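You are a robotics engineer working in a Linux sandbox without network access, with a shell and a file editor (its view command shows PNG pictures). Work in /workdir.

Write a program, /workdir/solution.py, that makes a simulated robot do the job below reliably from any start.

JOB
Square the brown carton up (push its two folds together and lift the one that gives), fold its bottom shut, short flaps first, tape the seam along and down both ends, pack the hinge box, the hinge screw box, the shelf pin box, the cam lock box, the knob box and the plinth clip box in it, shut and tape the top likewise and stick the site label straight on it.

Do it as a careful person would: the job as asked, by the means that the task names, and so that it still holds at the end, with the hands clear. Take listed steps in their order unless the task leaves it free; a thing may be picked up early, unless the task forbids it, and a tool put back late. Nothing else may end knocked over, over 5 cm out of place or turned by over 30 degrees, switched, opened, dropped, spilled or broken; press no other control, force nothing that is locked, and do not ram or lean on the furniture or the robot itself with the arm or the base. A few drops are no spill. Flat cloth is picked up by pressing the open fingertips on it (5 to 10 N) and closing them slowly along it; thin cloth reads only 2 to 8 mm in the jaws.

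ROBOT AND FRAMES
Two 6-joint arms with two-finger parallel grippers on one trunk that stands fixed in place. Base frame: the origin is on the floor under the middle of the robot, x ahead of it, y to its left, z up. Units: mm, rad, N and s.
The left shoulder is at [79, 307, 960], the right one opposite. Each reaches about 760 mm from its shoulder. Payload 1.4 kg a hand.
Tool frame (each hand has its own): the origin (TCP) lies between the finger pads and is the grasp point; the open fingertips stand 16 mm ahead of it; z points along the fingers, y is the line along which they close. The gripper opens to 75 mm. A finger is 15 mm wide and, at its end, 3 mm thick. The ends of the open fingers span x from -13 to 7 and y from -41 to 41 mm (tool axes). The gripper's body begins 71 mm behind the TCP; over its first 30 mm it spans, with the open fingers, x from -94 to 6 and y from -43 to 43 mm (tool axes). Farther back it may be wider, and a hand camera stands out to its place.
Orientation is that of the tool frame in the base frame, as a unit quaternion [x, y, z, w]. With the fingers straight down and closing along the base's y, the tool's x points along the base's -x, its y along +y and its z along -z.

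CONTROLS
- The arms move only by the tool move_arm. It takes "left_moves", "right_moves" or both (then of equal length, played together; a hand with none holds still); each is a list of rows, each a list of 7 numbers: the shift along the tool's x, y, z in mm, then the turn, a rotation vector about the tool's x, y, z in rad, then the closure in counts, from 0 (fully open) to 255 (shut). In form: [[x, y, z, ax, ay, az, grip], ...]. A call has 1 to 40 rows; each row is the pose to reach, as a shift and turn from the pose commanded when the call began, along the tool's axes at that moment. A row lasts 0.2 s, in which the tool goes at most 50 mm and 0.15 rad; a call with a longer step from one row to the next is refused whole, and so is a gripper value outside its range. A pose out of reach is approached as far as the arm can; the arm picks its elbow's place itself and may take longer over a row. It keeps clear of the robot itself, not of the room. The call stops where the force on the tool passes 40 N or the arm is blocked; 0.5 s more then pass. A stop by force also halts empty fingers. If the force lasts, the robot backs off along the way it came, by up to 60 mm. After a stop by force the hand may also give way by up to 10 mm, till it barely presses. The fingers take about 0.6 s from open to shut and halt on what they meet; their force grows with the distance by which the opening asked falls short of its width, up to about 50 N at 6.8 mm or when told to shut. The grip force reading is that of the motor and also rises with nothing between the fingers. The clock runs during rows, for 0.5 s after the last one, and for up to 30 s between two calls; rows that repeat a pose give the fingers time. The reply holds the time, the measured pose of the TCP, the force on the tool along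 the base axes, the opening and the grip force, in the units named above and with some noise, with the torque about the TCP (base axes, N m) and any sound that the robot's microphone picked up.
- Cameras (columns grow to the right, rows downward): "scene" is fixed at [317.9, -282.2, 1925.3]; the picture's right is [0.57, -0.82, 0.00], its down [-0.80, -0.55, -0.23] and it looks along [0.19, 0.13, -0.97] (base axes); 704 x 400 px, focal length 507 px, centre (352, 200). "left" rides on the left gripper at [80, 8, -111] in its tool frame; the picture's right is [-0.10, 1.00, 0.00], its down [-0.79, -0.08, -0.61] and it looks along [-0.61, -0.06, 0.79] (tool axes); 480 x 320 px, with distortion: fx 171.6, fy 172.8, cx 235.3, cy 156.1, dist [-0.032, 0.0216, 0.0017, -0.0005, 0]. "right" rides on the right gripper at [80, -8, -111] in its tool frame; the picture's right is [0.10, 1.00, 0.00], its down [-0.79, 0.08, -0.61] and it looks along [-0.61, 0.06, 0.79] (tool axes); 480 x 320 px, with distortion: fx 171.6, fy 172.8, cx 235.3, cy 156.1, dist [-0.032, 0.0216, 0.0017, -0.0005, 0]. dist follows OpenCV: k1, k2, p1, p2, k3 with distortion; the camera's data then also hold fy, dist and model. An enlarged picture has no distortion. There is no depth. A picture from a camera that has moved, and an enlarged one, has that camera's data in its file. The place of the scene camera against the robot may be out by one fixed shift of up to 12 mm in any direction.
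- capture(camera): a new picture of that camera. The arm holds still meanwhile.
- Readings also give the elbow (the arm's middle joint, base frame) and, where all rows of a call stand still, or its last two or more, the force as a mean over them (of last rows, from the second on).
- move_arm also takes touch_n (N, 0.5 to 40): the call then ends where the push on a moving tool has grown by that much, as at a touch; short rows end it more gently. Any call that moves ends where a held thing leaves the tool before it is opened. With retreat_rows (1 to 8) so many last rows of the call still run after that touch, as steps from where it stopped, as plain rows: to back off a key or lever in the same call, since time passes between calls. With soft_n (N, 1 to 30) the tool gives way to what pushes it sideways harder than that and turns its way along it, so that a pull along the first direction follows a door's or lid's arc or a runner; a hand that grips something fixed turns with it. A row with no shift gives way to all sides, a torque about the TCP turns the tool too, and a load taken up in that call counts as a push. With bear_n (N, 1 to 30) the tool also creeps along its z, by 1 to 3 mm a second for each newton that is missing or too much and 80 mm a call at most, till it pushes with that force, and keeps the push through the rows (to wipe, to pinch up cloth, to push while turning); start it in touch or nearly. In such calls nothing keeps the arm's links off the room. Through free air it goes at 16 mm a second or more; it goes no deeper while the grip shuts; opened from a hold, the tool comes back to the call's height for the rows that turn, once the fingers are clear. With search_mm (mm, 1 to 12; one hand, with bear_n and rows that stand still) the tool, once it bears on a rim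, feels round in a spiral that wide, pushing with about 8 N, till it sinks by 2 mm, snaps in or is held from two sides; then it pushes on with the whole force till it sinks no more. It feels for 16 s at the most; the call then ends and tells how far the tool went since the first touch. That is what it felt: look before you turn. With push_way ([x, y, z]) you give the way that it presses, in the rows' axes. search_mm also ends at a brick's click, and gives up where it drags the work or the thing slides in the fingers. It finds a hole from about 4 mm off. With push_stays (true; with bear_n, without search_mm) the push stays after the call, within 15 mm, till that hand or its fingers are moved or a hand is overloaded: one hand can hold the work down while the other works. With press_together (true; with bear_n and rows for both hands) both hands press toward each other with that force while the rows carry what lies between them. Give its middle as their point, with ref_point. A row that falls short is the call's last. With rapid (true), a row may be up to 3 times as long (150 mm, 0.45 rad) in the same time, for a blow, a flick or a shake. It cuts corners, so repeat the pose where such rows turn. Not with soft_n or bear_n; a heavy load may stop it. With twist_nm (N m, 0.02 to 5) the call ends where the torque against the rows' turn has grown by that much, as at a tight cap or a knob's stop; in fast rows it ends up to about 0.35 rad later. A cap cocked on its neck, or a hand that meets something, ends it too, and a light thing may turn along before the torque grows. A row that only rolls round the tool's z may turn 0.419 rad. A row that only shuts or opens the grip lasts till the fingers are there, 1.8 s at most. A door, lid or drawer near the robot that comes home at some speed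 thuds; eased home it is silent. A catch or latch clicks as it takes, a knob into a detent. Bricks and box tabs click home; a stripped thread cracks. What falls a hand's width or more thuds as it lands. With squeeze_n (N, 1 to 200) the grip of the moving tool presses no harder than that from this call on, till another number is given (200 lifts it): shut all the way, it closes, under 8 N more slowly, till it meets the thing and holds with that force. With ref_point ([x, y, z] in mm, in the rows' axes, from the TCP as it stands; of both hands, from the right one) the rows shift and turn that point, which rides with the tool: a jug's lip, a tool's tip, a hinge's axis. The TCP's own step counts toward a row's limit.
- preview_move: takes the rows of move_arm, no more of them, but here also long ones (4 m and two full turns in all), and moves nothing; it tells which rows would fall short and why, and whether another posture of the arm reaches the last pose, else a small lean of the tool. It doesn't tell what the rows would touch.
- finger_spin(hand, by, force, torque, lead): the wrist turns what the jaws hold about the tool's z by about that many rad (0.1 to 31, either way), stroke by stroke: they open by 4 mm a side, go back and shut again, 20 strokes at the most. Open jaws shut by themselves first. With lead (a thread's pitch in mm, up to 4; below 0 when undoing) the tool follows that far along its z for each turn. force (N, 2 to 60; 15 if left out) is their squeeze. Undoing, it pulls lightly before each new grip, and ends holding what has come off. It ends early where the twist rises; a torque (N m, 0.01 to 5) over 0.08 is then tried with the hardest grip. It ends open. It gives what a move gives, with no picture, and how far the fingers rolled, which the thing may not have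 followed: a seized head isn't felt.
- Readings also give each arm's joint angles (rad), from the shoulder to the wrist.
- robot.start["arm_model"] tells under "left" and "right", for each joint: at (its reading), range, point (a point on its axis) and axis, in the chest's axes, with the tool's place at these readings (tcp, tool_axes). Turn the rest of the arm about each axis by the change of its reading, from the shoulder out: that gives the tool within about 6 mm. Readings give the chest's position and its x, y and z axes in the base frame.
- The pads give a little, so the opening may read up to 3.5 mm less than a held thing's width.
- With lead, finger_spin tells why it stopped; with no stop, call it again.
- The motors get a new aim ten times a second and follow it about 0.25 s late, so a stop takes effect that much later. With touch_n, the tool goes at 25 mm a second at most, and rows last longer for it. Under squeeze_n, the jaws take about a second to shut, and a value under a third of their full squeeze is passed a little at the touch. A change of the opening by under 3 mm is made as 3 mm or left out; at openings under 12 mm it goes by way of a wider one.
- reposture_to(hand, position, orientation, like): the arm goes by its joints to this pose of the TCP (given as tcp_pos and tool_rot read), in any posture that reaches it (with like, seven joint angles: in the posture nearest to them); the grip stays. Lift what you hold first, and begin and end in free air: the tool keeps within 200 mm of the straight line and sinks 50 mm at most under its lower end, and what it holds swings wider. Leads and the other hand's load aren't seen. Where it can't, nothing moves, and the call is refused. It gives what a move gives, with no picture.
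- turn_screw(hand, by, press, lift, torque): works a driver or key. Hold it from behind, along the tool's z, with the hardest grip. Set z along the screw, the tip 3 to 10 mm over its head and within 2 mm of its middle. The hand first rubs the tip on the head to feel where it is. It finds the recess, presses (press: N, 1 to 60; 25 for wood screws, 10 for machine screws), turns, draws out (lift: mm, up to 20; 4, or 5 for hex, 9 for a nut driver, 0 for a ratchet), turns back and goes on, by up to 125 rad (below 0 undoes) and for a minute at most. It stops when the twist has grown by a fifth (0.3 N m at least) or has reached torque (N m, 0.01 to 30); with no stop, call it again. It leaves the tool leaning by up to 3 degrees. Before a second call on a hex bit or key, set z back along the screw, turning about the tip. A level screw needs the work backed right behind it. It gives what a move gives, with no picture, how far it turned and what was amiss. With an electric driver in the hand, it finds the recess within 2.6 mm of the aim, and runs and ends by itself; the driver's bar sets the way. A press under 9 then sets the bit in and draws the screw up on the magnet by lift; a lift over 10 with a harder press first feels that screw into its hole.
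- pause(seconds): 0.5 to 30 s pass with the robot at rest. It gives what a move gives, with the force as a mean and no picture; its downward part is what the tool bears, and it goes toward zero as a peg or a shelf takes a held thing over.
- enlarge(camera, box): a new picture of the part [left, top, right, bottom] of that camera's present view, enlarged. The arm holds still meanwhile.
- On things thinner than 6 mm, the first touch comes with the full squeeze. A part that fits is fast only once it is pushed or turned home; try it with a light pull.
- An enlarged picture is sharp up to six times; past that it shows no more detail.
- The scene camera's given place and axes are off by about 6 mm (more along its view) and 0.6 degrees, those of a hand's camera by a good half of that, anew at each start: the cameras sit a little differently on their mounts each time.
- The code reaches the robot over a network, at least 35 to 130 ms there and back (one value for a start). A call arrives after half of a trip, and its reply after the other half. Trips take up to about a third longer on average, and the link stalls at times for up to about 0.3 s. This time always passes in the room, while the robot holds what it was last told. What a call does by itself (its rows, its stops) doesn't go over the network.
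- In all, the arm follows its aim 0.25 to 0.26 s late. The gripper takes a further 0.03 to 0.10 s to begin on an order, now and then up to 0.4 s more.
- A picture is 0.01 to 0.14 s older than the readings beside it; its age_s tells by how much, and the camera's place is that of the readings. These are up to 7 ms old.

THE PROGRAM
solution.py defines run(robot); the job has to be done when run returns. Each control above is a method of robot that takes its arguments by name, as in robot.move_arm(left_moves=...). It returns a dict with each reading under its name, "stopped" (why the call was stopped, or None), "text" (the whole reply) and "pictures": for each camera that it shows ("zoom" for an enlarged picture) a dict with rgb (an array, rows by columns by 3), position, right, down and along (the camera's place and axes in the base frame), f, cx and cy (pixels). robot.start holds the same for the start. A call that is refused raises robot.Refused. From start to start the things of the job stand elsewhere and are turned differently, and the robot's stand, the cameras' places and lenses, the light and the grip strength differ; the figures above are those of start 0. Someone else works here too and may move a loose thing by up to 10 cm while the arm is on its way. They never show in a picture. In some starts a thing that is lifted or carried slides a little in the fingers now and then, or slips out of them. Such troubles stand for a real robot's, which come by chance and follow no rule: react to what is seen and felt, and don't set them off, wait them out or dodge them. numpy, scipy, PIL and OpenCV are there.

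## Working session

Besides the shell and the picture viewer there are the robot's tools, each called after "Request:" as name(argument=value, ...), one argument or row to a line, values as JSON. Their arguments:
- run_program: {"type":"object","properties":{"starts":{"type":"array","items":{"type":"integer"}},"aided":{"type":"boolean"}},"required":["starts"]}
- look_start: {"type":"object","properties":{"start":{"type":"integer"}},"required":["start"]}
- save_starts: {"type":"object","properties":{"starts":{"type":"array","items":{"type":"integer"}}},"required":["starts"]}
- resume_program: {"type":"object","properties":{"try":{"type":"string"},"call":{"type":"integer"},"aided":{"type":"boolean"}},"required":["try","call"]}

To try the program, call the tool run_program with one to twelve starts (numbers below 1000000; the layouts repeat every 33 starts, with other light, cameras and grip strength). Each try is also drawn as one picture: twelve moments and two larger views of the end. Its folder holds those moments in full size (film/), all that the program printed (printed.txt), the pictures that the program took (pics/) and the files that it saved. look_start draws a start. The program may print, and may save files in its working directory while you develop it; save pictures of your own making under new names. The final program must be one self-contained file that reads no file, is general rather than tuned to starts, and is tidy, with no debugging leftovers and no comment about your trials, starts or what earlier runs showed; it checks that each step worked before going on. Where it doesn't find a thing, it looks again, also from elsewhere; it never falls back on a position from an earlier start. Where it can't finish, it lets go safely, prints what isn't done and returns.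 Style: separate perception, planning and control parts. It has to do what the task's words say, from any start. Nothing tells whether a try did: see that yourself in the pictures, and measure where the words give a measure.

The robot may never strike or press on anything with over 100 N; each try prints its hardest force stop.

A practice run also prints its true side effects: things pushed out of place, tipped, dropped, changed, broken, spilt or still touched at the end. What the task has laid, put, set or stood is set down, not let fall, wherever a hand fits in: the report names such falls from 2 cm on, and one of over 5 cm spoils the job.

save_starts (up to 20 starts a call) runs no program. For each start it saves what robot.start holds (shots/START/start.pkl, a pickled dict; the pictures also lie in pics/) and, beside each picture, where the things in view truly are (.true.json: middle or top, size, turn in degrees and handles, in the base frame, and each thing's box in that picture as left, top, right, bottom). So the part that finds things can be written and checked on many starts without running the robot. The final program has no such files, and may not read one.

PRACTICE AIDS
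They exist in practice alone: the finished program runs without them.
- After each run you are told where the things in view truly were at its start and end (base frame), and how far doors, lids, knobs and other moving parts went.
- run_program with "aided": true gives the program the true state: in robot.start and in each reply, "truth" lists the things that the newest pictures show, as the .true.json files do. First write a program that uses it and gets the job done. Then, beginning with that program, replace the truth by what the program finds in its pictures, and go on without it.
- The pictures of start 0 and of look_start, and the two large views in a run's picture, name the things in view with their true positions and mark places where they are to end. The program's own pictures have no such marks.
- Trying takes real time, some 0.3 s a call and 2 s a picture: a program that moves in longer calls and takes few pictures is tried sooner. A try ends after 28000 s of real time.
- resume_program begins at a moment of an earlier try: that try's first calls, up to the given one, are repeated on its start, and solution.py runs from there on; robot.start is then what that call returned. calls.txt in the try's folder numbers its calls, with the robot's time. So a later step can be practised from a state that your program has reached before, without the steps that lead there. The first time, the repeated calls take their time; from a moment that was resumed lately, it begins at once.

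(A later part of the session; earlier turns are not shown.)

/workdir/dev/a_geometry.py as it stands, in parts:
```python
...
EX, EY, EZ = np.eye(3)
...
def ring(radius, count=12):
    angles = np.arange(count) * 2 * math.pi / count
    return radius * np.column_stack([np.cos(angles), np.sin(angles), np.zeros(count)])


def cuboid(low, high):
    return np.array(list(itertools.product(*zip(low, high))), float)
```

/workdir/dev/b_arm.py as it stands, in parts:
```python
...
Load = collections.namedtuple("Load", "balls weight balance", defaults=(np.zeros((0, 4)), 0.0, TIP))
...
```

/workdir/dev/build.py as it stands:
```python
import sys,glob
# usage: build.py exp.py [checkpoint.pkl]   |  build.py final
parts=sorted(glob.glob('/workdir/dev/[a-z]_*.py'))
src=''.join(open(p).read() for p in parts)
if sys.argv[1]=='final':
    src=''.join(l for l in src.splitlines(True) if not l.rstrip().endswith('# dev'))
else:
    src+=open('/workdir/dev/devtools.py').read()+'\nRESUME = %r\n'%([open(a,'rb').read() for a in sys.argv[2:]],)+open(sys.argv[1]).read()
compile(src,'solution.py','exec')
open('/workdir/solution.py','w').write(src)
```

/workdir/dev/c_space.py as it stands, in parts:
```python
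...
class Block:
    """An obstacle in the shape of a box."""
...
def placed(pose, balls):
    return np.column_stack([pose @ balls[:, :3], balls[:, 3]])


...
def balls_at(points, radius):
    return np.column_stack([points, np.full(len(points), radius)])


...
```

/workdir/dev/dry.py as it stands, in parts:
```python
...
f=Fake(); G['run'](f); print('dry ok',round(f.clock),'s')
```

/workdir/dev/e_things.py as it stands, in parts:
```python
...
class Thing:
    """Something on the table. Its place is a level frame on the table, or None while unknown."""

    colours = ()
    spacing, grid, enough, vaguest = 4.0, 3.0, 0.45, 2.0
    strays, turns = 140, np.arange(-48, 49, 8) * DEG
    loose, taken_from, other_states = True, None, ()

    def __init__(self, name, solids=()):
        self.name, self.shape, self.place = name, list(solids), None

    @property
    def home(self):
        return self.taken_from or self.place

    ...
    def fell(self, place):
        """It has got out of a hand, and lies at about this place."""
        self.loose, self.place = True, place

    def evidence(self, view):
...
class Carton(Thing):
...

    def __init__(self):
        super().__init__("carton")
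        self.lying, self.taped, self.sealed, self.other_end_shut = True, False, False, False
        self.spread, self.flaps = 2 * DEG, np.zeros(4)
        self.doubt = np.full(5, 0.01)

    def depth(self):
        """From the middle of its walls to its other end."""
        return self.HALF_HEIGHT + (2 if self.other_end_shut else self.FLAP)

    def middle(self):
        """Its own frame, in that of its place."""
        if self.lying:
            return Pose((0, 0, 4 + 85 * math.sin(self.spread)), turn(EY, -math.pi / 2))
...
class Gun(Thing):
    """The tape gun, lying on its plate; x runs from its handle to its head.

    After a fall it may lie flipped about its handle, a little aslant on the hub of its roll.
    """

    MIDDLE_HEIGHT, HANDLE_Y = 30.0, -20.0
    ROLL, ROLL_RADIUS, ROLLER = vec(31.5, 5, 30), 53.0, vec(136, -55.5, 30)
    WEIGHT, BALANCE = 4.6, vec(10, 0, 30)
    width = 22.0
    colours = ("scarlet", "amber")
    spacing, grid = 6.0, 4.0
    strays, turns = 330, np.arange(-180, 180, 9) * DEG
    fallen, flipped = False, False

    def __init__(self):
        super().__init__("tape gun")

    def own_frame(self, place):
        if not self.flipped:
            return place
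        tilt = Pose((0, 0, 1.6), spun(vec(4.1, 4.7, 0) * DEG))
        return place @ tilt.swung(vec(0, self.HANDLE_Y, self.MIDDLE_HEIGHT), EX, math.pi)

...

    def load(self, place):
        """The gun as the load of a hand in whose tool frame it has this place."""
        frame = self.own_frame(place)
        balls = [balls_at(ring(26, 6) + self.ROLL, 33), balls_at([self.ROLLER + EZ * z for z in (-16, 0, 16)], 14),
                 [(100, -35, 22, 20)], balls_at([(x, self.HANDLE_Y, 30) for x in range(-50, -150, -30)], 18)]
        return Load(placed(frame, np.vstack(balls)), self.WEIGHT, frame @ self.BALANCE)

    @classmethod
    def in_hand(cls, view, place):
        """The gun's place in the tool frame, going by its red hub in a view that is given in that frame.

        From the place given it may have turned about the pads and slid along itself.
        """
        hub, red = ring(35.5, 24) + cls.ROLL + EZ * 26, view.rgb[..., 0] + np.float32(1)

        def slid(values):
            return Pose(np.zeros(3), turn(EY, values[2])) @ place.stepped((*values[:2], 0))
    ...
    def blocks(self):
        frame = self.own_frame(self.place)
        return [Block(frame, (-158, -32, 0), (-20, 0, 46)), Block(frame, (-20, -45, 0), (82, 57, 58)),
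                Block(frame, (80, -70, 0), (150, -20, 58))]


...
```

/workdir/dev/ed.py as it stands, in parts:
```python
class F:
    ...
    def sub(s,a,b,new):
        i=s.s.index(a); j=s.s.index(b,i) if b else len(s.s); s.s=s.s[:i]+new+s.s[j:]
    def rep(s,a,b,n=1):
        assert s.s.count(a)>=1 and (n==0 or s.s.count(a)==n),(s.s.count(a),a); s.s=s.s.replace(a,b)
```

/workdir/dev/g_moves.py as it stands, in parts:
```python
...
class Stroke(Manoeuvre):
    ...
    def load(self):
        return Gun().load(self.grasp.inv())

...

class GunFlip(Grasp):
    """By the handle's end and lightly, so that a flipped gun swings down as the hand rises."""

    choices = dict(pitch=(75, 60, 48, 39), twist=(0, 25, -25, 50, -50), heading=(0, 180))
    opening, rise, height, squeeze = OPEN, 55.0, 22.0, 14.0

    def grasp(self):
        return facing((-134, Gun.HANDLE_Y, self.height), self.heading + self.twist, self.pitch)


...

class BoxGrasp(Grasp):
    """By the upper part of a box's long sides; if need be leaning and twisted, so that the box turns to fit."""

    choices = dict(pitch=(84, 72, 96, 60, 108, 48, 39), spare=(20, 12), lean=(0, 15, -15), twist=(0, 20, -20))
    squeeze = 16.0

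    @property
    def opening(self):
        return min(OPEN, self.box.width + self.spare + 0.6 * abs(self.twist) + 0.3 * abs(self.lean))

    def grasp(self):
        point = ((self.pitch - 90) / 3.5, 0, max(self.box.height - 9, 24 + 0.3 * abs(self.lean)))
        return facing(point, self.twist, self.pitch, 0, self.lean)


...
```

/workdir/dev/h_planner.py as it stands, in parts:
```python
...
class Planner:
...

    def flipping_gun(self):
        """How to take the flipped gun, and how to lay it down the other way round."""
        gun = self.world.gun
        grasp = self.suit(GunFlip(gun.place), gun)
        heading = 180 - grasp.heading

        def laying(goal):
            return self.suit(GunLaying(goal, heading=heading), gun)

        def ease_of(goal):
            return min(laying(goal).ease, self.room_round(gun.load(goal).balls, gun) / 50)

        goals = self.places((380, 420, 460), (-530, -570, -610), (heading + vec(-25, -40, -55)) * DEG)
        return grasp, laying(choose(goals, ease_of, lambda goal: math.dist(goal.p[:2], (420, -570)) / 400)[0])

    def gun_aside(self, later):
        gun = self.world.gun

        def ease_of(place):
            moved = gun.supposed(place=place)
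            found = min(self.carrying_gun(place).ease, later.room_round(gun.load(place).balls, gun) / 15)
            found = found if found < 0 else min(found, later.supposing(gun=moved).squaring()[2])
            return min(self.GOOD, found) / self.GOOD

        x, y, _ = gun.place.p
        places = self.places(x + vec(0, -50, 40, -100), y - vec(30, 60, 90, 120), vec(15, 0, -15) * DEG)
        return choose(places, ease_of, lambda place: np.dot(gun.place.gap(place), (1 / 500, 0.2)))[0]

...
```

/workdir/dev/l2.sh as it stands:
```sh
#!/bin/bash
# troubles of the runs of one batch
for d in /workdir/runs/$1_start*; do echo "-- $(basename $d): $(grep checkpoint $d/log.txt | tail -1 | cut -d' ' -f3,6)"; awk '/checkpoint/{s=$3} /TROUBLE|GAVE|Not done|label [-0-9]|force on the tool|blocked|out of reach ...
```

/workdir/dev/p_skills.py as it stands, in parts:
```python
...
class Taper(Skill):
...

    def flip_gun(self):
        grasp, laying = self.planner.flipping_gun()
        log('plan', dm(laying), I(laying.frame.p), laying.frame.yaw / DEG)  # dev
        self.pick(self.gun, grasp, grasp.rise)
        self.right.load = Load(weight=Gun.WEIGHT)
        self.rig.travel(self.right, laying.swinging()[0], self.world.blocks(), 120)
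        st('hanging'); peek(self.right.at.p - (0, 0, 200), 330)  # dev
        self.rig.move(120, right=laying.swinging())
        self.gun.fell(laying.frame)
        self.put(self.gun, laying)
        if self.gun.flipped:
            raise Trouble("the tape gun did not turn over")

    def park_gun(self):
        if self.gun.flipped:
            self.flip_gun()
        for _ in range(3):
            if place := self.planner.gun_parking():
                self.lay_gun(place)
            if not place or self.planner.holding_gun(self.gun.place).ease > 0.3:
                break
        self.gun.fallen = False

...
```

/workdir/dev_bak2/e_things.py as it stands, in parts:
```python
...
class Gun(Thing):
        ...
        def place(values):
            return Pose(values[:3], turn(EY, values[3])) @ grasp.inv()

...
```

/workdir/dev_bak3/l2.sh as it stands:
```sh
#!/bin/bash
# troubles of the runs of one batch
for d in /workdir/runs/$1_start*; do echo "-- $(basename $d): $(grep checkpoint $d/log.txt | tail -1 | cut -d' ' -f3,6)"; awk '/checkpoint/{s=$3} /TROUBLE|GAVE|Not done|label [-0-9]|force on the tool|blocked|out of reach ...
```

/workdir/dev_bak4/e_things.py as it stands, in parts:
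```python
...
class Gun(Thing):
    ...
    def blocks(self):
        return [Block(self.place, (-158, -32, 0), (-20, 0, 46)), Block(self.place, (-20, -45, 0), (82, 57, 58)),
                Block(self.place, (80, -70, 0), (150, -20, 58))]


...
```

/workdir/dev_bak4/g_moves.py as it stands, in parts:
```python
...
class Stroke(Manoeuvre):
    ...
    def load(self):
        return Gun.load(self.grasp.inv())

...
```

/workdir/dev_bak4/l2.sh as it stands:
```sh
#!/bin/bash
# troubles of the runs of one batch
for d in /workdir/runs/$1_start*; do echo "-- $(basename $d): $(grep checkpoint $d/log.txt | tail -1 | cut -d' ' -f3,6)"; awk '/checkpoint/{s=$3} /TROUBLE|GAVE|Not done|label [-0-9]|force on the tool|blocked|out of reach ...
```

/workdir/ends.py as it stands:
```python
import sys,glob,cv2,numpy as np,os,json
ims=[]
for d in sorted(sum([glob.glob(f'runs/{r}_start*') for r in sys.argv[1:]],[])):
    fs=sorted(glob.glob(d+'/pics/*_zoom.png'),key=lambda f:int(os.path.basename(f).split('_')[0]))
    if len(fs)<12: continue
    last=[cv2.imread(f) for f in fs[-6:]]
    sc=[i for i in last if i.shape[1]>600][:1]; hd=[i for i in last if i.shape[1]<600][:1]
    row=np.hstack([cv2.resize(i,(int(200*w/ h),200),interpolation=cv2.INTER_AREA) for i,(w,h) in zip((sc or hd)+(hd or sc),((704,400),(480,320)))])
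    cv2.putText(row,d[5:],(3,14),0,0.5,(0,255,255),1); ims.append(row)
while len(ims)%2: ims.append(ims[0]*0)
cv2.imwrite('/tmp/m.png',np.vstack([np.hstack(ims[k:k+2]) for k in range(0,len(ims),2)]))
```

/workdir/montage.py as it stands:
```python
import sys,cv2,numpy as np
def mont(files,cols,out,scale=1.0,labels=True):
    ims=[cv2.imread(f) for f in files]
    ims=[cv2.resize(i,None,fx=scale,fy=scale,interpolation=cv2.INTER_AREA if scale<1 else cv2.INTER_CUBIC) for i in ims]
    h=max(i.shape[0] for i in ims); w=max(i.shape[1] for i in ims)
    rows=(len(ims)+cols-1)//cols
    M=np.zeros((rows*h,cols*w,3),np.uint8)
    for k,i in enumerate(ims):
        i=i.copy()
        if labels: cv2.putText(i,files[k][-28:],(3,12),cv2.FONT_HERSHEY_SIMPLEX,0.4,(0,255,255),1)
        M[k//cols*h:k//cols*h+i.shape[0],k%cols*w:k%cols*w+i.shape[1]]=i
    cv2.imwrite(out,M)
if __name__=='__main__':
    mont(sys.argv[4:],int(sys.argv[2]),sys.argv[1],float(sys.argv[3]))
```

```bash
cd /workdir; grep -vE "truth|pressed|flat|held |lifted|carton|30.0\)" runs/097_start43/log.txt | cut -c1-130 | tail -90; python3 montage.py /tmp/m.png 4 0.65 $(ls runs/097_start43/peek_*.jpg | tail -n +3) runs/097_start43/drop_*.jpg 
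```

```text
plan Clasp(78 90 -68) 1.00 NearFlap(1) 1.00
[180] clasp | l tip 391,-235,940 lag 17,-21,101 push 0,0,-9 g3.1 | r tip 482,-372,949 lag 12,3,28 push 1,1,-9 g74.8
   sprung 0.00 0.19
   press [ -2.4  51.8 -10.6]
plan GunLaying() 0.86 380,-530,741 155.00
plan GunFlip(75 0 0) 0.90
[197]  saw tape gun by srl [0.35, 0.76] at 411,-612/36 moved 0,0/0.1
[201] hanging | l tip 429,-265,924 lag 60,-97,179 push 0,0,-17 g40.1 | r tip 301,-478,1065 lag -5,-3,-41 push 0,2,0 g22.1
[207]  saw tape gun by sl [0.0, 0.39, np.float64(1.7)] at 374,-538/155 moved -6,-8/-0.2
[207]  saw tape gun by sl [0.05, 0.35, np.float64(1.8)] at 381,-544/155 moved 1,-14/0.2
[209]  saw tape gun by sl [0.11, 0.3, np.float64(1.5)] at 384,-534/152 moved 4,-4/-3.2
[209]  saw tape gun by sl [0.13, 0.51, np.float64(2.9)] at 416,-559/156 moved 36,-29/1.0
[213]  saw tape gun by srl [0.07, 0.23, np.float64(3.6)] at 410,-391/33 moved 30,139/-122.4
[213]  saw tape gun by srl [0.07, 0.32] at 391,-549/155 moved 11,-19/0.3
[217]  saw tape gun by srl [0.1, 0.14, np.float64(1.7)] at 389,-420/28 moved 9,110/-127.0
[217]  saw tape gun by srl [0.07, 0.24, np.float64(2.8)] at 414,-376/48 moved 34,154/-106.8
AS MEANT the tape gun is not to be seen
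plan GunLaying() 1.00 420,-570,741 -25.00
plan GunFlip(75 0 180) 0.90
[223]  saw tape gun by sl [0.01, 0.21, np.float64(2.3)] at 385,-535/149 moved 5,-5/-6.0
[223]  saw tape gun by sl [0.11, 0.45] at 396,-554/155 moved 16,-24/-0.3
[225]  saw tape gun by sl [0.1, 0.28, np.float64(1.6)] at 465,-592/-70 moved 85,-62/-225.0
[225]  saw tape gun by sl [0.13, 0.5, np.float64(2.1)] at 413,-564/156 moved 33,-34/1.1
[229]  saw tape gun by srl [0.07, 0.2, np.float64(1.8)] at 391,-423/27 moved 11,107/-127.6
[229]  saw tape gun by srl [0.07, 0.15] at 477,-564/-22 moved 97,-34/-176.8
[233]  saw tape gun by srl [0.1, 0.16, np.float64(2.0)] at 394,-425/26 moved 14,105/-129.3
[233]  saw tape gun by srl [0.08, 0.24, np.float64(2.9)] at 415,-382/47 moved 35,148/-107.9
AS MEANT the tape gun is not to be seen
[239]  saw tape gun by srl [0.04, 0.09] at 397,-519/169 moved 17,11/13.9
[239]  saw tape gun by srl [0.05, 0.24] at 381,-551/154 moved 1,-21/-0.9
[242]  saw tape gun by srl [0.12, 0.12] at 392,-429/26 moved 12,101/-128.8
[242]  saw tape gun by srl [0.14, 0.17, np.float64(2.1)] at 377,-543/151 moved -3,-13/-3.6
[246]  saw tape gun by srl [0.07, 0.17, np.float64(2.0)] at 392,-426/26 moved 12,104/-128.6
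[246]  saw tape gun by srl [0.07, 0.13, np.float64(1.5)] at 476,-570/-24 moved 96,-40/-179.0
[250]  saw tape gun by srl [0.11, 0.13, np.float64(1.6)] at 407,-451/12 moved 27,79/-143.1
[250]  saw tape gun by srl [0.09, 0.21] at 383,-425/31 moved 3,105/-123.7
TROUBLE 250 the tape gun is not to be seen
[256]  saw tape gun by srl [0.03, 0.18] at 397,-534/143 moved 17,-4/-11.5
[256]  saw tape gun by srl [0.04, 0.07, np.float64(4.3)] at 386,-540/161 moved 6,-10/5.6
[259]  saw tape gun by srl [0.12, 0.11, np.float64(1.6)] at 399,-519/170 moved 19,11/15.2
[259]  saw tape gun by srl [0.12, 0.19, np.float64(1.6)] at 374,-547/151 moved -6,-17/-4.2
[263]  saw tape gun by srl [0.07, 0.19, np.float64(5.2)] at 426,-401/29 moved 46,129/-125.9
[263]  saw tape gun by srl [0.07, 0.22] at 388,-556/153 moved 8,-26/-1.7
[267]  saw tape gun by srl [0.1, 0.14, np.float64(1.8)] at 394,-434/24 moved 14,96/-130.6
[267]  saw tape gun by srl [0.09, 0.24, np.float64(2.5)] at 414,-390/46 moved 34,140/-109.2
GAVE UP the tape gun is not to be seen
```

View /tmp/m.png

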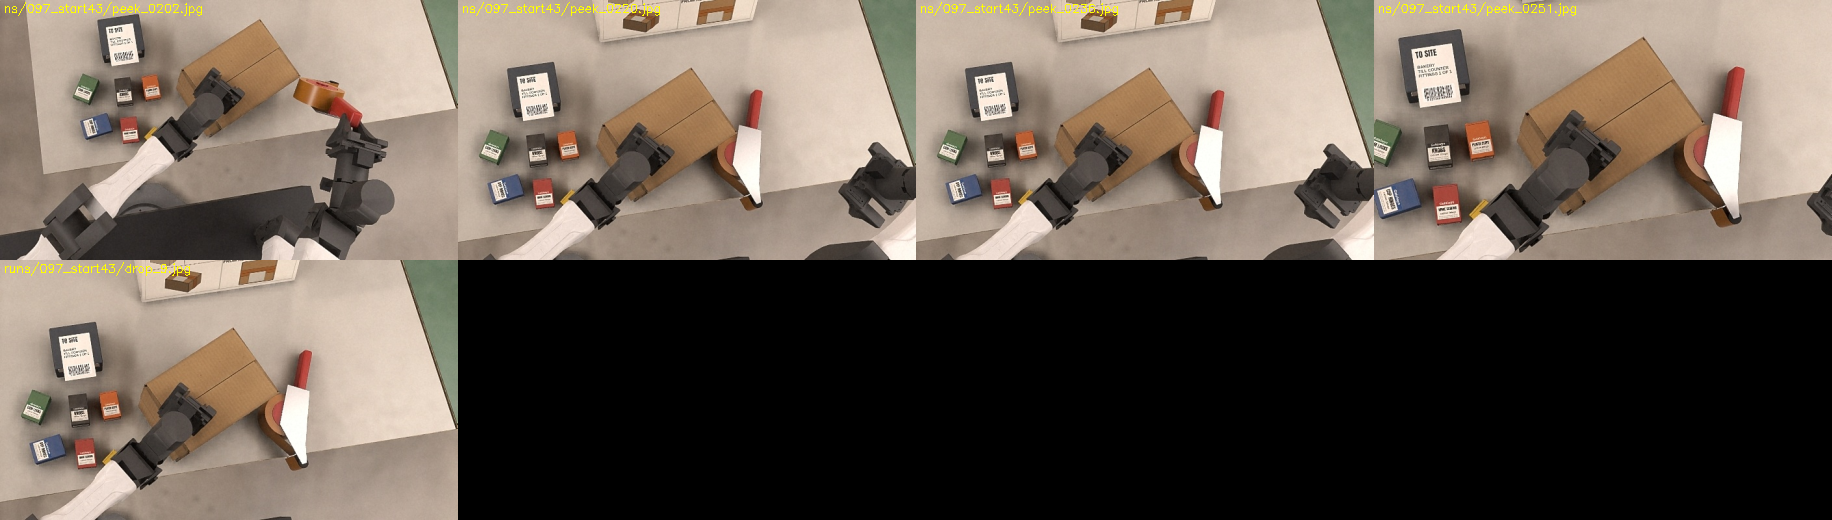

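```bash
cd /workdir/dev; export OMP_NUM_THREADS=1; mkdir -p ../dev_bak5 && cp *.py ../dev_bak5/; python3 - <<'E'
exec(open('/workdir/dev/ed.py').read())
with F('e_things.py') as f:
    f.sub('''    """The tape gun, lying on its plate''','''    MIDDLE_HEIGHT, HANDLE_Y''','''    """The tape gun, lying on its plate; x runs from its handle to its head."""

''')
    f.sub('''    fallen, flipped = False, False
''','''    @classmethod
    def in_hand''','''
    def __init__(self):
        roll = np.vstack([ring(self.ROLL_RADIUS, 24) + self.ROLL + EZ * z for z in (-24, 24.5)])
        super().__init__("tape gun", [roll, cuboid((-156, -31, 18), (-31, -9, 45))])

    @classmethod
    def load(cls, place):
        """The gun as the load of a hand in whose tool frame it has this place."""
        balls = [balls_at(ring(26, 6) + cls.ROLL, 33), balls_at([cls.ROLLER + EZ * z for z in (-16, 0, 16)], 14),
                 [(100, -35, 22, 20)], balls_at([(x, cls.HANDLE_Y, 30) for x in range(-50, -150, -30)], 18)]
        return Load(placed(place, np.vstack(balls)), cls.WEIGHT, place @ cls.BALANCE)

''')
    f.rep('''        frame = self.own_frame(self.place)
        return [Block(frame, (-158, -32, 0), (-20, 0, 46)), Block(frame, (-20, -45, 0), (82, 57, 58)),
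                Block(frame, (80, -70, 0), (150, -20, 58))]''','''        return [Block(self.place, (-158, -32, 0), (-20, 0, 46)), Block(self.place, (-20, -45, 0), (82, 57, 58)),
                Block(self.place, (80, -70, 0), (150, -20, 58))]''')
    f.rep('loose, taken_from, other_states = True, None, ()','loose, fallen, taken_from, other_states = True, False, None, ()')
    f.rep('''        self.loose, self.place = True, place
''','''        self.loose, self.fallen, self.place = True, True, place
''')
with F('g_moves.py') as f:
    f.sub('class GunFlip(Grasp):','class BoxGrasp(Grasp):','')
    f.rep('Gun().load(','Gun.load(')
with F('h_planner.py') as f:
    f.sub('    def flipping_gun(self):','    def gun_aside(self, later):','')
with F('p_skills.py') as f:
    f.sub('    def flip_gun(self):','    def park_gun(self):','')
    f.rep('''        if self.gun.flipped:
            self.flip_gun()
''','')
E
grep -n "flip" [a-z]_*.py; python3 build.py exp/a.py; time python3 dry.py 3 2>&1 | tail -5 | cut -c1-200
```

```text
plan LabelLaying(35) 0.97
plan Dab(80 90) 1.00
plan GunCarry(55 0) 1.00
The carton is packed, taped and labelled.
dry ok 773 s
real	0m8.255s
user	0m8.132s
sys	0m0.108s
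```

Request:
run_program(
  starts=[39,44,47,48,50,51,52,53],
  aided=true,
)

```text
start 39: the program ran to its end; ended at 972 s after 629 calls; force stops 0; side effects: none; picture: runs/098_start39/film.png
truly, at the start (base frame, mm): brown carton middle [459.0, -214.0, 742.0], turned -100.0 degrees; hinge box middle [340.0, 280.0, 758.0], turned -74.0 degrees; brown carton inside top [415.0, -207.0, 828.0], turned -100.0 degrees; hinge screw box middle [466.0, 149.0, 756.0], turned -168.0 degrees; shelf pin box middle [394.0, 94.0, 754.0], turned 2.0 degrees; cam lock box middle [480.0, 8.0, 757.0], turned 107.0 degrees; knob box middle [643.0, 168.0, 759.0], turned 159.0 degrees; plinth clip box middle [318.0, 106.0, 757.0], turned 102.0 degrees; site label middle [610.0, 3.0, 815.0], turned -55.0 degrees; brown carton left bottom flap middle [376.0, -164.0, 749.0], turned to 0.0 degrees (shut 90.0, open 0.0); brown carton front bottom flap middle [366.0, -198.0, 742.0], turned to 0.0 degrees (shut 90.0, open 0.0); brown carton left wall middle [465.0, -180.0, 749.0], turned to 2.0 degrees (shut 90.0, open 0.0); brown carton back bottom flap middle [338.0, -366.0, 752.0], turned to 0.0 degrees (shut 90.0, open 0.0); brown carton left top flap middle [553.0, -195.0, 749.0], turned to 0.0 degrees (shut 90.0, open 0.0); brown carton front top flap middle [551.0, -230.0, 742.0], turned to 0.0 degrees (shut 90.0, open 0.0); brown carton back wall middle [430.0, -382.0, 752.0], turned to 178.0 degrees (shut 90.0, open 0.0)
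truly, at the end (base frame, mm): brown carton middle [541.0, -273.0, 792.0], turned -66.0 degrees; hinge box middle [462.0, -386.0, 765.0], turned -155.0 degrees; brown carton inside top [462.0, -308.0, 748.0], turned -66.0 degrees; hinge screw box middle [524.0, -365.0, 763.0], turned -155.0 degrees; shelf pin box middle [436.0, -316.0, 759.0], turned -155.0 degrees; cam lock box middle [489.0, -292.0, 762.0], turned 24.0 degrees; knob box middle [436.0, -326.0, 799.0], turned 24.0 degrees; plinth clip box middle [491.0, -308.0, 797.0], turned 24.0 degrees; site label middle [425.0, -330.0, 845.0], turned -156.0 degrees
truly, parts that move: brown carton left bottom flap turns from 90 (shut) to 0 (open) degrees: 0 at the start, 0 to 154.5 on the way, 89.7 at the end; brown carton front bottom flap turns from 90 (shut) to 0 (open) degrees: 0 at the start, -1.5 to 90.3 on the way, 90 at the end; brown carton left wall turns from 90 (shut) to 0 (open) degrees: 2 at the start, 2 to 135 on the way, 89.5 at the end; brown carton back bottom flap turns from 90 (shut) to 0 (open) degrees: 0 at the start, -4.3 to 90.3 on the way, 90 at the end; brown carton left top flap turns from 90 (shut) to 0 (open) degrees: 0 at the start, -1.3 to 161.7 on the way, 89.9 at the end; brown carton front top flap turns from 90 (shut) to 0 (open) degrees: 0 at the start, -10.2 to 90.3 on the way, 90.2 at the end; brown carton back wall turns from 90 (shut) to 0 (open) degrees: 178 at the start, 45 to 178 on the way, 90.5 at the end; brown carton back top flap turns from 90 (shut) to 0 (open) degrees: 0 at the start, 0 to 90.3 on the way, 90.2 at the end
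The carton is packed, taped and labelled.

start 44: the program ran to its end; ended at 1081 s after 651 calls; force stops 0; side effects: none; picture: runs/098_start44/film.png
truly, at the start (base frame, mm): brown carton middle [468.0, -124.0, 742.0], turned -77.0 degrees; hinge box middle [343.0, 317.0, 758.0], turned -158.0 degrees; brown carton inside top [424.0, -133.0, 828.0], turned -77.0 degrees; hinge screw box middle [368.0, 219.0, 756.0], turned -72.0 degrees; shelf pin box middle [297.0, 101.0, 754.0], turned -90.0 degrees; cam lock box middle [467.0, 202.0, 757.0], turned -28.0 degrees; knob box middle [518.0, 332.0, 759.0], turned 1.0 degrees; plinth clip box middle [416.0, 58.0, 757.0], turned 125.0 degrees; site label middle [562.0, 189.0, 815.0], turned -89.0 degrees; brown carton left bottom flap middle [372.0, -109.0, 749.0], turned to 0.0 degrees (shut 90.0, open 0.0); brown carton front bottom flap middle [376.0, -144.0, 742.0], turned to 0.0 degrees (shut 90.0, open 0.0); brown carton left wall middle [460.0, -89.0, 749.0], turned to 2.0 degrees (shut 90.0, open 0.0); brown carton back bottom flap middle [414.0, -310.0, 752.0], turned to 0.0 degrees (shut 90.0, open 0.0); brown carton left top flap middle [548.0, -70.0, 749.0], turned to 0.0 degrees (shut 90.0, open 0.0); brown carton front top flap middle [559.0, -103.0, 742.0], turned to 0.0 degrees (shut 90.0, open 0.0); brown carton back wall middle [505.0, -289.0, 752.0], turned to 178.0 degrees (shut 90.0, open 0.0)
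truly, at the end (base frame, mm): brown carton middle [573.0, -285.0, 792.0], turned -69.0 degrees; hinge box middle [487.0, -390.0, 765.0], turned -159.0 degrees; brown carton inside top [491.0, -315.0, 748.0], turned -69.0 degrees; hinge screw box middle [551.0, -375.0, 763.0], turned -158.0 degrees; shelf pin box middle [464.0, -321.0, 759.0], turned -156.0 degrees; cam lock box middle [519.0, -305.0, 762.0], turned 22.0 degrees; knob box middle [466.0, -331.0, 799.0], turned -159.0 degrees; plinth clip box middle [522.0, -321.0, 797.0], turned 22.0 degrees; site label middle [455.0, -332.0, 845.0], turned -159.0 degrees
truly, parts that move: brown carton left bottom flap turns from 90 (shut) to 0 (open) degrees: 0 at the start, 0 to 161 on the way, 89.7 at the end; brown carton front bottom flap turns from 90 (shut) to 0 (open) degrees: 0 at the start, -1.5 to 90.3 on the way, 90 at the end; brown carton left wall turns from 90 (shut) to 0 (open) degrees: 2 at the start, 2 to 135 on the way, 89.4 at the end; brown carton back bottom flap turns from 90 (shut) to 0 (open) degrees: 0 at the start, -1.9 to 90.3 on the way, 90 at the end; brown carton left top flap turns from 90 (shut) to 0 (open) degrees: 0 at the start, -1.5 to 161 on the way, 89.9 at the end; brown carton front top flap turns from 90 (shut) to 0 (open) degrees: 0 at the start, -7.6 to 90.3 on the way, 90.2 at the end; brown carton back wall turns from 90 (shut) to 0 (open) degrees: 178 at the start, 45 to 178 on the way, 90.6 at the end; brown carton right bottom flap turns from 90 (shut) to 0 (open) degrees: -0 at the start, -0 to 166.7 on the way, 89.7 at the end
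The carton is packed, taped and labelled.

start 47: the program ran to its end; ended at 974 s after 626 calls; force stops 0; side effects: none; picture: runs/098_start47/film.png
truly, at the start (base frame, mm): brown carton middle [543.0, -229.0, 742.0], turned -100.0 degrees; hinge box middle [550.0, 87.0, 758.0], turned 39.0 degrees; brown carton inside top [499.0, -221.0, 828.0], turned -100.0 degrees; hinge screw box middle [407.0, -43.0, 756.0], turned -27.0 degrees; shelf pin box middle [427.0, 45.0, 754.0], turned -85.0 degrees; cam lock box middle [732.0, 103.0, 757.0], turned -158.0 degrees; knob box middle [546.0, -20.0, 759.0], turned 63.0 degrees; plinth clip box middle [458.0, 199.0, 757.0], turned -160.0 degrees; site label middle [691.0, -26.0, 815.0], turned -105.0 degrees; brown carton front bottom flap middle [451.0, -212.0, 742.0], turned to 0.0 degrees (shut 90.0, open 0.0); brown carton left bottom flap middle [461.0, -178.0, 749.0], turned to 0.0 degrees (shut 90.0, open 0.0); brown carton back bottom flap middle [420.0, -379.0, 752.0], turned to 0.0 degrees (shut 90.0, open 0.0); brown carton left wall middle [550.0, -195.0, 749.0], turned to 2.0 degrees (shut 90.0, open 0.0); brown carton back wall middle [512.0, -396.0, 752.0], turned to 178.0 degrees (shut 90.0, open 0.0); brown carton left top flap middle [638.0, -211.0, 749.0], turned to 0.0 degrees (shut 90.0, open 0.0); brown carton front top flap middle [636.0, -246.0, 742.0], turned to 0.0 degrees (shut 90.0, open 0.0)
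truly, at the end (base frame, mm): brown carton middle [564.0, -308.0, 792.0], turned -68.0 degrees; hinge box middle [478.0, -413.0, 765.0], turned 20.0 degrees; hinge screw box middle [543.0, -400.0, 763.0], turned -159.0 degrees; shelf pin box middle [450.0, -347.0, 759.0], turned -155.0 degrees; knob box middle [457.0, -353.0, 799.0], turned 20.0 degrees; plinth clip box middle [512.0, -345.0, 797.0], turned -156.0 degrees; site label middle [447.0, -354.0, 845.0], turned -159.0 degrees; brown carton back wall middle [402.0, -370.0, 792.0], turned to 89.5 degrees (shut 90.0, open 0.0)
truly, parts that move: brown carton front bottom flap turns from 90 (shut) to 0 (open) degrees: 0 at the start, -1.5 to 90.3 on the way, 90 at the end; brown carton left bottom flap turns from 90 (shut) to 0 (open) degrees: 0 at the start, 0 to 156.9 on the way, 89.7 at the end; brown carton back bottom flap turns from 90 (shut) to 0 (open) degrees: 0 at the start, -5.3 to 90.3 on the way, 90 at the end; brown carton left wall turns from 90 (shut) to 0 (open) degrees: 2 at the start, 2 to 135 on the way, 90.5 at the end; brown carton back wall turns from 90 (shut) to 0 (open) degrees: 178 at the start, 45 to 178 on the way, 89.5 at the end; brown carton left top flap turns from 90 (shut) to 0 (open) degrees: 0 at the start, -1.5 to 155.5 on the way, 89.9 at the end; brown carton front top flap turns from 90 (shut) to 0 (open) degrees: 0 at the start, -6.5 to 90.3 on the way, 90.2 at the end; brown carton back top flap turns from 90 (shut) to 0 (open) degrees: 0 at the start, -0.2 to 90.3 on the way, 90.2 at the end
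The carton is packed, taped and labelled.

start 48: the program ran to its end; ended at 1018 s after 644 calls; force stops 0; side effects: none; picture: runs/098_start48/film.png
truly, at the start (base frame, mm): brown carton middle [445.0, -120.0, 742.0], turned -90.0 degrees; hinge box middle [309.0, 264.0, 758.0], turned 123.0 degrees; brown carton inside top [400.0, -120.0, 828.0], turned -90.0 degrees; hinge screw box middle [440.0, 311.0, 756.0], turned 75.0 degrees; shelf pin box middle [317.0, 40.0, 754.0], turned -16.0 degrees; cam lock box middle [345.0, 163.0, 757.0], turned -34.0 degrees; knob box middle [442.0, 141.0, 759.0], turned -92.0 degrees; plinth clip box middle [455.0, 44.0, 757.0], turned -126.0 degrees; site label middle [565.0, 125.0, 815.0], turned -90.0 degrees; brown carton left bottom flap middle [355.0, -85.0, 749.0], turned to 0.0 degrees (shut 90.0, open 0.0); brown carton front bottom flap middle [351.0, -120.0, 742.0], turned to 0.0 degrees (shut 90.0, open 0.0); brown carton left wall middle [445.0, -85.0, 749.0], turned to 2.0 degrees (shut 90.0, open 0.0); brown carton back bottom flap middle [351.0, -290.0, 752.0], turned to 0.0 degrees (shut 90.0, open 0.0); brown carton left top flap middle [535.0, -85.0, 749.0], turned to 0.0 degrees (shut 90.0, open 0.0); brown carton front top flap middle [539.0, -120.0, 742.0], turned to 0.0 degrees (shut 90.0, open 0.0); brown carton back wall middle [445.0, -290.0, 752.0], turned to 178.0 degrees (shut 90.0, open 0.0)
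truly, at the end (base frame, mm): brown carton middle [544.0, -262.0, 792.0], turned -70.0 degrees; hinge box middle [459.0, -371.0, 765.0], turned 20.0 degrees; hinge screw box middle [523.0, -355.0, 763.0], turned 21.0 degrees; shelf pin box middle [435.0, -297.0, 759.0], turned -158.0 degrees; cam lock box middle [489.0, -281.0, 762.0], turned -159.0 degrees; knob box middle [439.0, -309.0, 799.0], turned -160.0 degrees; plinth clip box middle [494.0, -299.0, 797.0], turned -159.0 degrees; site label middle [423.0, -309.0, 845.0], turned -160.0 degrees
truly, parts that move: brown carton left bottom flap turns from 90 (shut) to 0 (open) degrees: 0 at the start, 0 to 156.1 on the way, 89.7 at the end; brown carton front bottom flap turns from 90 (shut) to 0 (open) degrees: 0 at the start, -1.5 to 90.3 on the way, 90 at the end; brown carton left wall turns from 90 (shut) to 0 (open) degrees: 2 at the start, 2 to 135 on the way, 89.8 at the end; brown carton back bottom flap turns from 90 (shut) to 0 (open) degrees: 0 at the start, -2.9 to 90.3 on the way, 90 at the end; brown carton left top flap turns from 90 (shut) to 0 (open) degrees: 0 at the start, -1.5 to 155.9 on the way, 89.9 at the end; brown carton front top flap turns from 90 (shut) to 0 (open) degrees: 0 at the start, -1.6 to 90.3 on the way, 90.2 at the end; brown carton back wall turns from 90 (shut) to 0 (open) degrees: 178 at the start, 45 to 178 on the way, 90.2 at the end; brown carton back top flap turns from 90 (shut) to 0 (open) degrees: 0 at the start, 0 to 90.3 on the way, 90.2 at the end
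The carton is packed, taped and labelled.

start 50: the program ran to its end; ended at 988 s after 616 calls; force stops 0; side effects: none; picture: runs/098_start50/film.png
truly, at the start (base frame, mm): brown carton middle [467.0, -259.0, 742.0], turned -98.0 degrees; hinge box middle [295.0, 4.0, 758.0], turned -2.0 degrees; brown carton inside top [423.0, -253.0, 828.0], turned -98.0 degrees; hinge screw box middle [313.0, 170.0, 756.0], turned -57.0 degrees; shelf pin box middle [395.0, -95.0, 754.0], turned 96.0 degrees; cam lock box middle [392.0, 70.0, 757.0], turned -88.0 degrees; knob box middle [392.0, -9.0, 759.0], turned -92.0 degrees; plinth clip box middle [408.0, 165.0, 757.0], turned -151.0 degrees; site label middle [515.0, -25.0, 815.0], turned -90.0 degrees; brown carton left bottom flap middle [383.0, -212.0, 749.0], turned to 0.0 degrees (shut 90.0, open 0.0); brown carton front bottom flap middle [374.0, -246.0, 742.0], turned to 0.0 degrees (shut 90.0, open 0.0); brown carton left wall middle [472.0, -224.0, 749.0], turned to 2.0 degrees (shut 90.0, open 0.0); brown carton back bottom flap middle [351.0, -415.0, 752.0], turned to 0.0 degrees (shut 90.0, open 0.0); brown carton back wall middle [444.0, -427.0, 752.0], turned to 178.0 degrees (shut 90.0, open 0.0); brown carton left top flap middle [561.0, -237.0, 749.0], turned to 0.0 degrees (shut 90.0, open 0.0); brown carton front top flap middle [560.0, -272.0, 742.0], turned to 0.0 degrees (shut 90.0, open 0.0)
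truly, at the end (base frame, mm): brown carton middle [523.0, -289.0, 792.0], turned -67.0 degrees; hinge box middle [441.0, -397.0, 765.0], turned -158.0 degrees; hinge screw box middle [504.0, -380.0, 763.0], turned -158.0 degrees; shelf pin box middle [416.0, -329.0, 759.0], turned 25.0 degrees; cam lock box middle [470.0, -311.0, 762.0], turned -155.0 degrees; knob box middle [420.0, -340.0, 799.0], turned -157.0 degrees; plinth clip box middle [475.0, -329.0, 797.0], turned -155.0 degrees; site label middle [409.0, -346.0, 845.0], turned -158.0 degrees; brown carton back wall middle [364.0, -358.0, 792.0], turned to 90.6 degrees (shut 90.0, open 0.0)
truly, parts that move: brown carton left bottom flap turns from 90 (shut) to 0 (open) degrees: 0 at the start, 0 to 161.1 on the way, 89.7 at the end; brown carton front bottom flap turns from 90 (shut) to 0 (open) degrees: 0 at the start, -1.1 to 90.3 on the way, 90 at the end; brown carton left wall turns from 90 (shut) to 0 (open) degrees: 2 at the start, 2 to 135 on the way, 89.4 at the end; brown carton back bottom flap turns from 90 (shut) to 0 (open) degrees: 0 at the start, -1.5 to 90.3 on the way, 90 at the end; brown carton back wall turns from 90 (shut) to 0 (open) degrees: 178 at the start, 45 to 178 on the way, 90.6 at the end; brown carton left top flap turns from 90 (shut) to 0 (open) degrees: 0 at the start, -1.5 to 160.8 on the way, 89.9 at the end; brown carton front top flap turns from 90 (shut) to 0 (open) degrees: 0 at the start, -6.3 to 90.3 on the way, 90.2 at the end; brown carton back top flap turns from 90 (shut) to 0 (open) degrees: 0 at the start, 0 to 90.3 on the way, 90.2 at the end
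The carton is packed, taped and labelled.

start 51: the program ran to its end; ended at 1081 s after 675 calls; force stops 0; side effects: none; picture: runs/098_start51/film.png
truly, at the start (base frame, mm): brown carton middle [341.0, -184.0, 742.0], turned -97.0 degrees; hinge box middle [475.0, 243.0, 758.0], turned 13.0 degrees; brown carton inside top [297.0, -179.0, 828.0], turned -97.0 degrees; hinge screw box middle [308.0, 283.0, 756.0], turned -134.0 degrees; shelf pin box middle [281.0, 28.0, 754.0], turned -76.0 degrees; cam lock box middle [323.0, 178.0, 757.0], turned -85.0 degrees; knob box middle [421.0, 137.0, 759.0], turned -129.0 degrees; plinth clip box middle [428.0, -1.0, 757.0], turned 60.0 degrees; site label middle [550.0, 93.0, 815.0], turned -85.0 degrees; brown carton left wall middle [346.0, -149.0, 749.0], turned to 2.0 degrees (shut 90.0, open 0.0); brown carton left top flap middle [435.0, -161.0, 749.0], turned to 0.0 degrees (shut 90.0, open 0.0); brown carton front top flap middle [435.0, -196.0, 742.0], turned to 0.0 degrees (shut 90.0, open 0.0); brown carton left bottom flap middle [257.0, -138.0, 749.0], turned to 0.0 degrees (shut 90.0, open 0.0); brown carton front bottom flap middle [248.0, -172.0, 742.0], turned to 0.0 degrees (shut 90.0, open 0.0); brown carton back wall middle [320.0, -353.0, 752.0], turned to 178.0 degrees (shut 90.0, open 0.0); brown carton back top flap middle [413.0, -365.0, 752.0], turned to 0.0 degrees (shut 90.0, open 0.0)
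truly, at the end (base frame, mm): brown carton middle [546.0, -303.0, 792.0], turned -66.0 degrees; hinge box middle [465.0, -410.0, 765.0], turned 23.0 degrees; brown carton inside top [467.0, -337.0, 748.0], turned -66.0 degrees; hinge screw box middle [531.0, -392.0, 763.0], turned -157.0 degrees; shelf pin box middle [437.0, -343.0, 759.0], turned 25.0 degrees; cam lock box middle [492.0, -325.0, 762.0], turned -155.0 degrees; knob box middle [443.0, -352.0, 799.0], turned -158.0 degrees; plinth clip box middle [498.0, -341.0, 797.0], turned 26.0 degrees; site label middle [432.0, -360.0, 845.0], turned -156.0 degrees; brown carton back wall middle [387.0, -371.0, 792.0], turned to 89.7 degrees (shut 90.0, open 0.0)
truly, parts that move: brown carton left wall turns from 90 (shut) to 0 (open) degrees: 2 at the start, 2 to 135 on the way, 90.3 at the end; brown carton left top flap turns from 90 (shut) to 0 (open) degrees: 0 at the start, -1.5 to 155.4 on the way, 89.9 at the end; brown carton front top flap turns from 90 (shut) to 0 (open) degrees: 0 at the start, -7.8 to 90.3 on the way, 90.2 at the end; brown carton left bottom flap turns from 90 (shut) to 0 (open) degrees: 0 at the start, 0 to 156.1 on the way, 89.7 at the end; brown carton front bottom flap turns from 90 (shut) to 0 (open) degrees: 0 at the start, -1.7 to 90.3 on the way, 90 at the end; brown carton back wall turns from 90 (shut) to 0 (open) degrees: 178 at the start, 45 to 178 on the way, 89.7 at the end; brown carton back top flap turns from 90 (shut) to 0 (open) degrees: 0 at the start, 0 to 90.3 on the way, 90.2 at the end; brown carton back bottom flap turns from 90 (shut) to 0 (open) degrees: 0 at the start, -4.5 to 90.3 on the way, 90 at the end
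Trying again, since stopped in row 4 (left hand): the held thing left the tool; the commanded pose is now the measured one.
The carton is packed, taped and labelled.

start 52: the program ran to its end; ended at 1008 s after 627 calls; force stops 0; side effects: none; picture: runs/098_start52/film.png
truly, at the start (base frame, mm): brown carton middle [471.0, -203.0, 742.0], turned -70.0 degrees; hinge box middle [372.0, 243.0, 758.0], turned 164.0 degrees; brown carton inside top [429.0, -218.0, 828.0], turned -70.0 degrees; hinge screw box middle [403.0, 86.0, 756.0], turned -88.0 degrees; shelf pin box middle [334.0, -41.0, 754.0], turned -96.0 degrees; cam lock box middle [506.0, 233.0, 757.0], turned -103.0 degrees; knob box middle [551.0, 89.0, 759.0], turned -97.0 degrees; plinth clip box middle [519.0, -8.0, 757.0], turned 110.0 degrees; site label middle [662.0, 26.0, 815.0], turned -67.0 degrees; brown carton left bottom flap middle [375.0, -201.0, 749.0], turned to 0.0 degrees (shut 90.0, open 0.0); brown carton front bottom flap middle [383.0, -235.0, 742.0], turned to 0.0 degrees (shut 90.0, open 0.0); brown carton left wall middle [459.0, -170.0, 749.0], turned to 2.0 degrees (shut 90.0, open 0.0); brown carton left top flap middle [543.0, -139.0, 749.0], turned to 0.0 degrees (shut 90.0, open 0.0); brown carton front top flap middle [559.0, -170.0, 742.0], turned to 0.0 degrees (shut 90.0, open 0.0); brown carton back bottom flap middle [442.0, -395.0, 752.0], turned to 0.0 degrees (shut 90.0, open 0.0); brown carton back wall middle [530.0, -362.0, 752.0], turned to 178.0 degrees (shut 90.0, open 0.0)
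truly, at the end (base frame, mm): brown carton middle [559.0, -278.0, 792.0], turned -67.0 degrees; hinge box middle [476.0, -388.0, 765.0], turned 24.0 degrees; hinge screw box middle [540.0, -371.0, 763.0], turned -156.0 degrees; shelf pin box middle [452.0, -320.0, 757.0], turned -156.0 degrees; cam lock box middle [505.0, -301.0, 762.0], turned -156.0 degrees; knob box middle [453.0, -327.0, 797.0], turned -158.0 degrees; plinth clip box middle [511.0, -319.0, 797.0], turned 24.0 degrees; site label middle [442.0, -327.0, 845.0], turned -157.0 degrees
truly, parts that move: brown carton left bottom flap turns from 90 (shut) to 0 (open) degrees: 0 at the start, 0 to 162.3 on the way, 89.7 at the end; brown carton front bottom flap turns from 90 (shut) to 0 (open) degrees: 0 at the start, -2 to 90.3 on the way, 90 at the end; brown carton left wall turns from 90 (shut) to 0 (open) degrees: 2 at the start, 2 to 135 on the way, 89.4 at the end; brown carton left top flap turns from 90 (shut) to 0 (open) degrees: 0 at the start, -1.5 to 162 on the way, 89.9 at the end; brown carton front top flap turns from 90 (shut) to 0 (open) degrees: 0 at the start, -1.9 to 90.3 on the way, 90.2 at the end; brown carton back bottom flap turns from 90 (shut) to 0 (open) degrees: 0 at the start, -1.9 to 90.3 on the way, 90 at the end; brown carton back wall turns from 90 (shut) to 0 (open) degrees: 178 at the start, 45 to 178 on the way, 90.6 at the end; brown carton back top flap turns from 90 (shut) to 0 (open) degrees: 0 at the start, -0.8 to 90.3 on the way, 90.2 at the end
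The carton is packed, taped and labelled.

start 53: the program ran to its end; ended at 978 s after 632 calls; force stops 0; side effects: none; picture: runs/098_start53/film.png
truly, at the start (base frame, mm): hinge box middle [386.0, 227.0, 758.0], turned -98.0 degrees; brown carton inside top [492.0, -140.0, 828.0], turned -103.0 degrees; hinge screw box middle [390.0, 141.0, 756.0], turned -104.0 degrees; shelf pin box middle [401.0, 41.0, 754.0], turned -81.0 degrees; cam lock box middle [555.0, 269.0, 757.0], turned -76.0 degrees; knob box middle [511.0, 143.0, 759.0], turned -107.0 degrees; plinth clip box middle [525.0, 29.0, 757.0], turned -92.0 degrees; site label middle [629.0, 104.0, 815.0], turned -66.0 degrees; brown carton front bottom flap middle [444.0, -129.0, 742.0], turned to 0.0 degrees (shut 90.0, open 0.0); brown carton left bottom flap middle [455.0, -96.0, 749.0], turned to 0.0 degrees (shut 90.0, open 0.0); brown carton back bottom flap middle [406.0, -295.0, 752.0], turned to 0.0 degrees (shut 90.0, open 0.0); brown carton left wall middle [543.0, -115.0, 749.0], turned to 2.0 degrees (shut 90.0, open 0.0); brown carton back wall middle [498.0, -315.0, 752.0], turned to 178.0 degrees (shut 90.0, open 0.0); label feeder middle [653.0, 114.0, 777.0], turned -66.0 degrees; brown carton left top flap middle [631.0, -135.0, 749.0], turned to 0.0 degrees (shut 90.0, open 0.0); brown carton front top flap middle [627.0, -170.0, 742.0], turned to 0.0 degrees (shut 90.0, open 0.0)
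truly, at the end (base frame, mm): brown carton middle [574.0, -287.0, 792.0], turned -66.0 degrees; hinge box middle [494.0, -400.0, 765.0], turned -157.0 degrees; brown carton inside top [495.0, -322.0, 748.0], turned -66.0 degrees; hinge screw box middle [558.0, -383.0, 763.0], turned -156.0 degrees; shelf pin box middle [464.0, -332.0, 757.0], turned -154.0 degrees; cam lock box middle [519.0, -311.0, 764.0], turned -153.0 degrees; knob box middle [470.0, -338.0, 797.0], turned -158.0 degrees; plinth clip box middle [524.0, -327.0, 798.0], turned -154.0 degrees; site label middle [462.0, -344.0, 845.0], turned -156.0 degrees
truly, parts that move: brown carton front bottom flap turns from 90 (shut) to 0 (open) degrees: 0 at the start, -1.8 to 90.3 on the way, 90 at the end; brown carton left bottom flap turns from 90 (shut) to 0 (open) degrees: 0 at the start, 0 to 162.2 on the way, 89.7 at the end; brown carton back bottom flap turns from 90 (shut) to 0 (open) degrees: 0 at the start, -2.4 to 90.3 on the way, 90 at the end; brown carton left wall turns from 90 (shut) to 0 (open) degrees: 2 at the start, 2 to 135 on the way, 89.4 at the end; brown carton back wall turns from 90 (shut) to 0 (open) degrees: 178 at the start, 45 to 178 on the way, 90.6 at the end; brown carton left top flap turns from 90 (shut) to 0 (open) degrees: 0 at the start, -1.5 to 161.8 on the way, 89.9 at the end; brown carton front top flap turns from 90 (shut) to 0 (open) degrees: 0 at the start, -1.7 to 90.3 on the way, 90.2 at the end; brown carton back top flap turns from 90 (shut) to 0 (open) degrees: 0 at the start, -0.3 to 90.3 on the way, 90.2 at the end
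Trying again, since the fingers did not close on the hinge box as they should.
The carton is packed, taped and labelled.
```

```bash
cd /workdir; python3 ends.py 098; dev/l2.sh 098 | cut -c1-170 | head -40
```

```text
-- 098_start39: 22 t963
20    label -42,-4,2 0.47 {'name': 'site label', 'centre': [425.0, -330.0, 845.0], 'size': [76.0, 114.0, 0.0], 'yaw': -156.0, 'tilt': 0, 'foot_top_z': [844.0, 845.0]}
-- 098_start44: 22 t1072
20    label -40,-1,2 0.33 {'name': 'site label', 'centre': [455.0, -332.0, 845.0], 'size': [76.0, 114.0, 0.0], 'yaw': -159.0, 'tilt': 0, 'foot_top_z': [844.0, 845.0]}
-- 098_start47: 22 t964
20    label -39,3,2 0.26 {'name': 'site label', 'centre': [447.0, -354.0, 845.0], 'size': [76.0, 114.0, 0.0], 'yaw': -159.0, 'tilt': 0, 'foot_top_z': [844.0, 845.0]}
-- 098_start48: 22 t1009
20    label -43,-1,2 0.11 {'name': 'site label', 'centre': [423.0, -309.0, 845.0], 'size': [76.0, 114.0, 0.0], 'yaw': -160.0, 'tilt': 0, 'foot_top_z': [844.0, 845.0]}
-- 098_start50: 22 t980
20    label -41,-8,2 0.42 {'name': 'site label', 'centre': [409.0, -346.0, 845.0], 'size': [76.0, 114.0, 0.0], 'yaw': -158.0, 'tilt': 0, 'foot_top_z': [845.0, 845.0]}
-- 098_start51: 22 t1071
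13 TROUBLE 354 stopped in row 4 (left hand): the held thing left the tool; the commanded pose is now the measured one
20    label -42,-7,2 0.68 {'name': 'site label', 'centre': [432.0, -360.0, 845.0], 'size': [76.0, 114.0, 0.0], 'yaw': -156.0, 'tilt': 0, 'foot_top_z': [844.0, 845.0]}
-- 098_start52: 22 t999
20    label -40,1,2 0.04 {'name': 'site label', 'centre': [442.0, -327.0, 845.0], 'size': [76.0, 114.0, 0.0], 'yaw': -157.0, 'tilt': 0, 'foot_top_z': [844.0, 845.0]}
-- 098_start53: 22 t969
13 TROUBLE 309 the fingers did not close on the hinge box as they should
20    label -39,-4,2 0.17 {'name': 'site label', 'centre': [462.0, -344.0, 845.0], 'size': [76.0, 114.0, 0.0], 'yaw': -156.0, 'tilt': 0, 'foot_top_z': [844.0, 845.0]}
```

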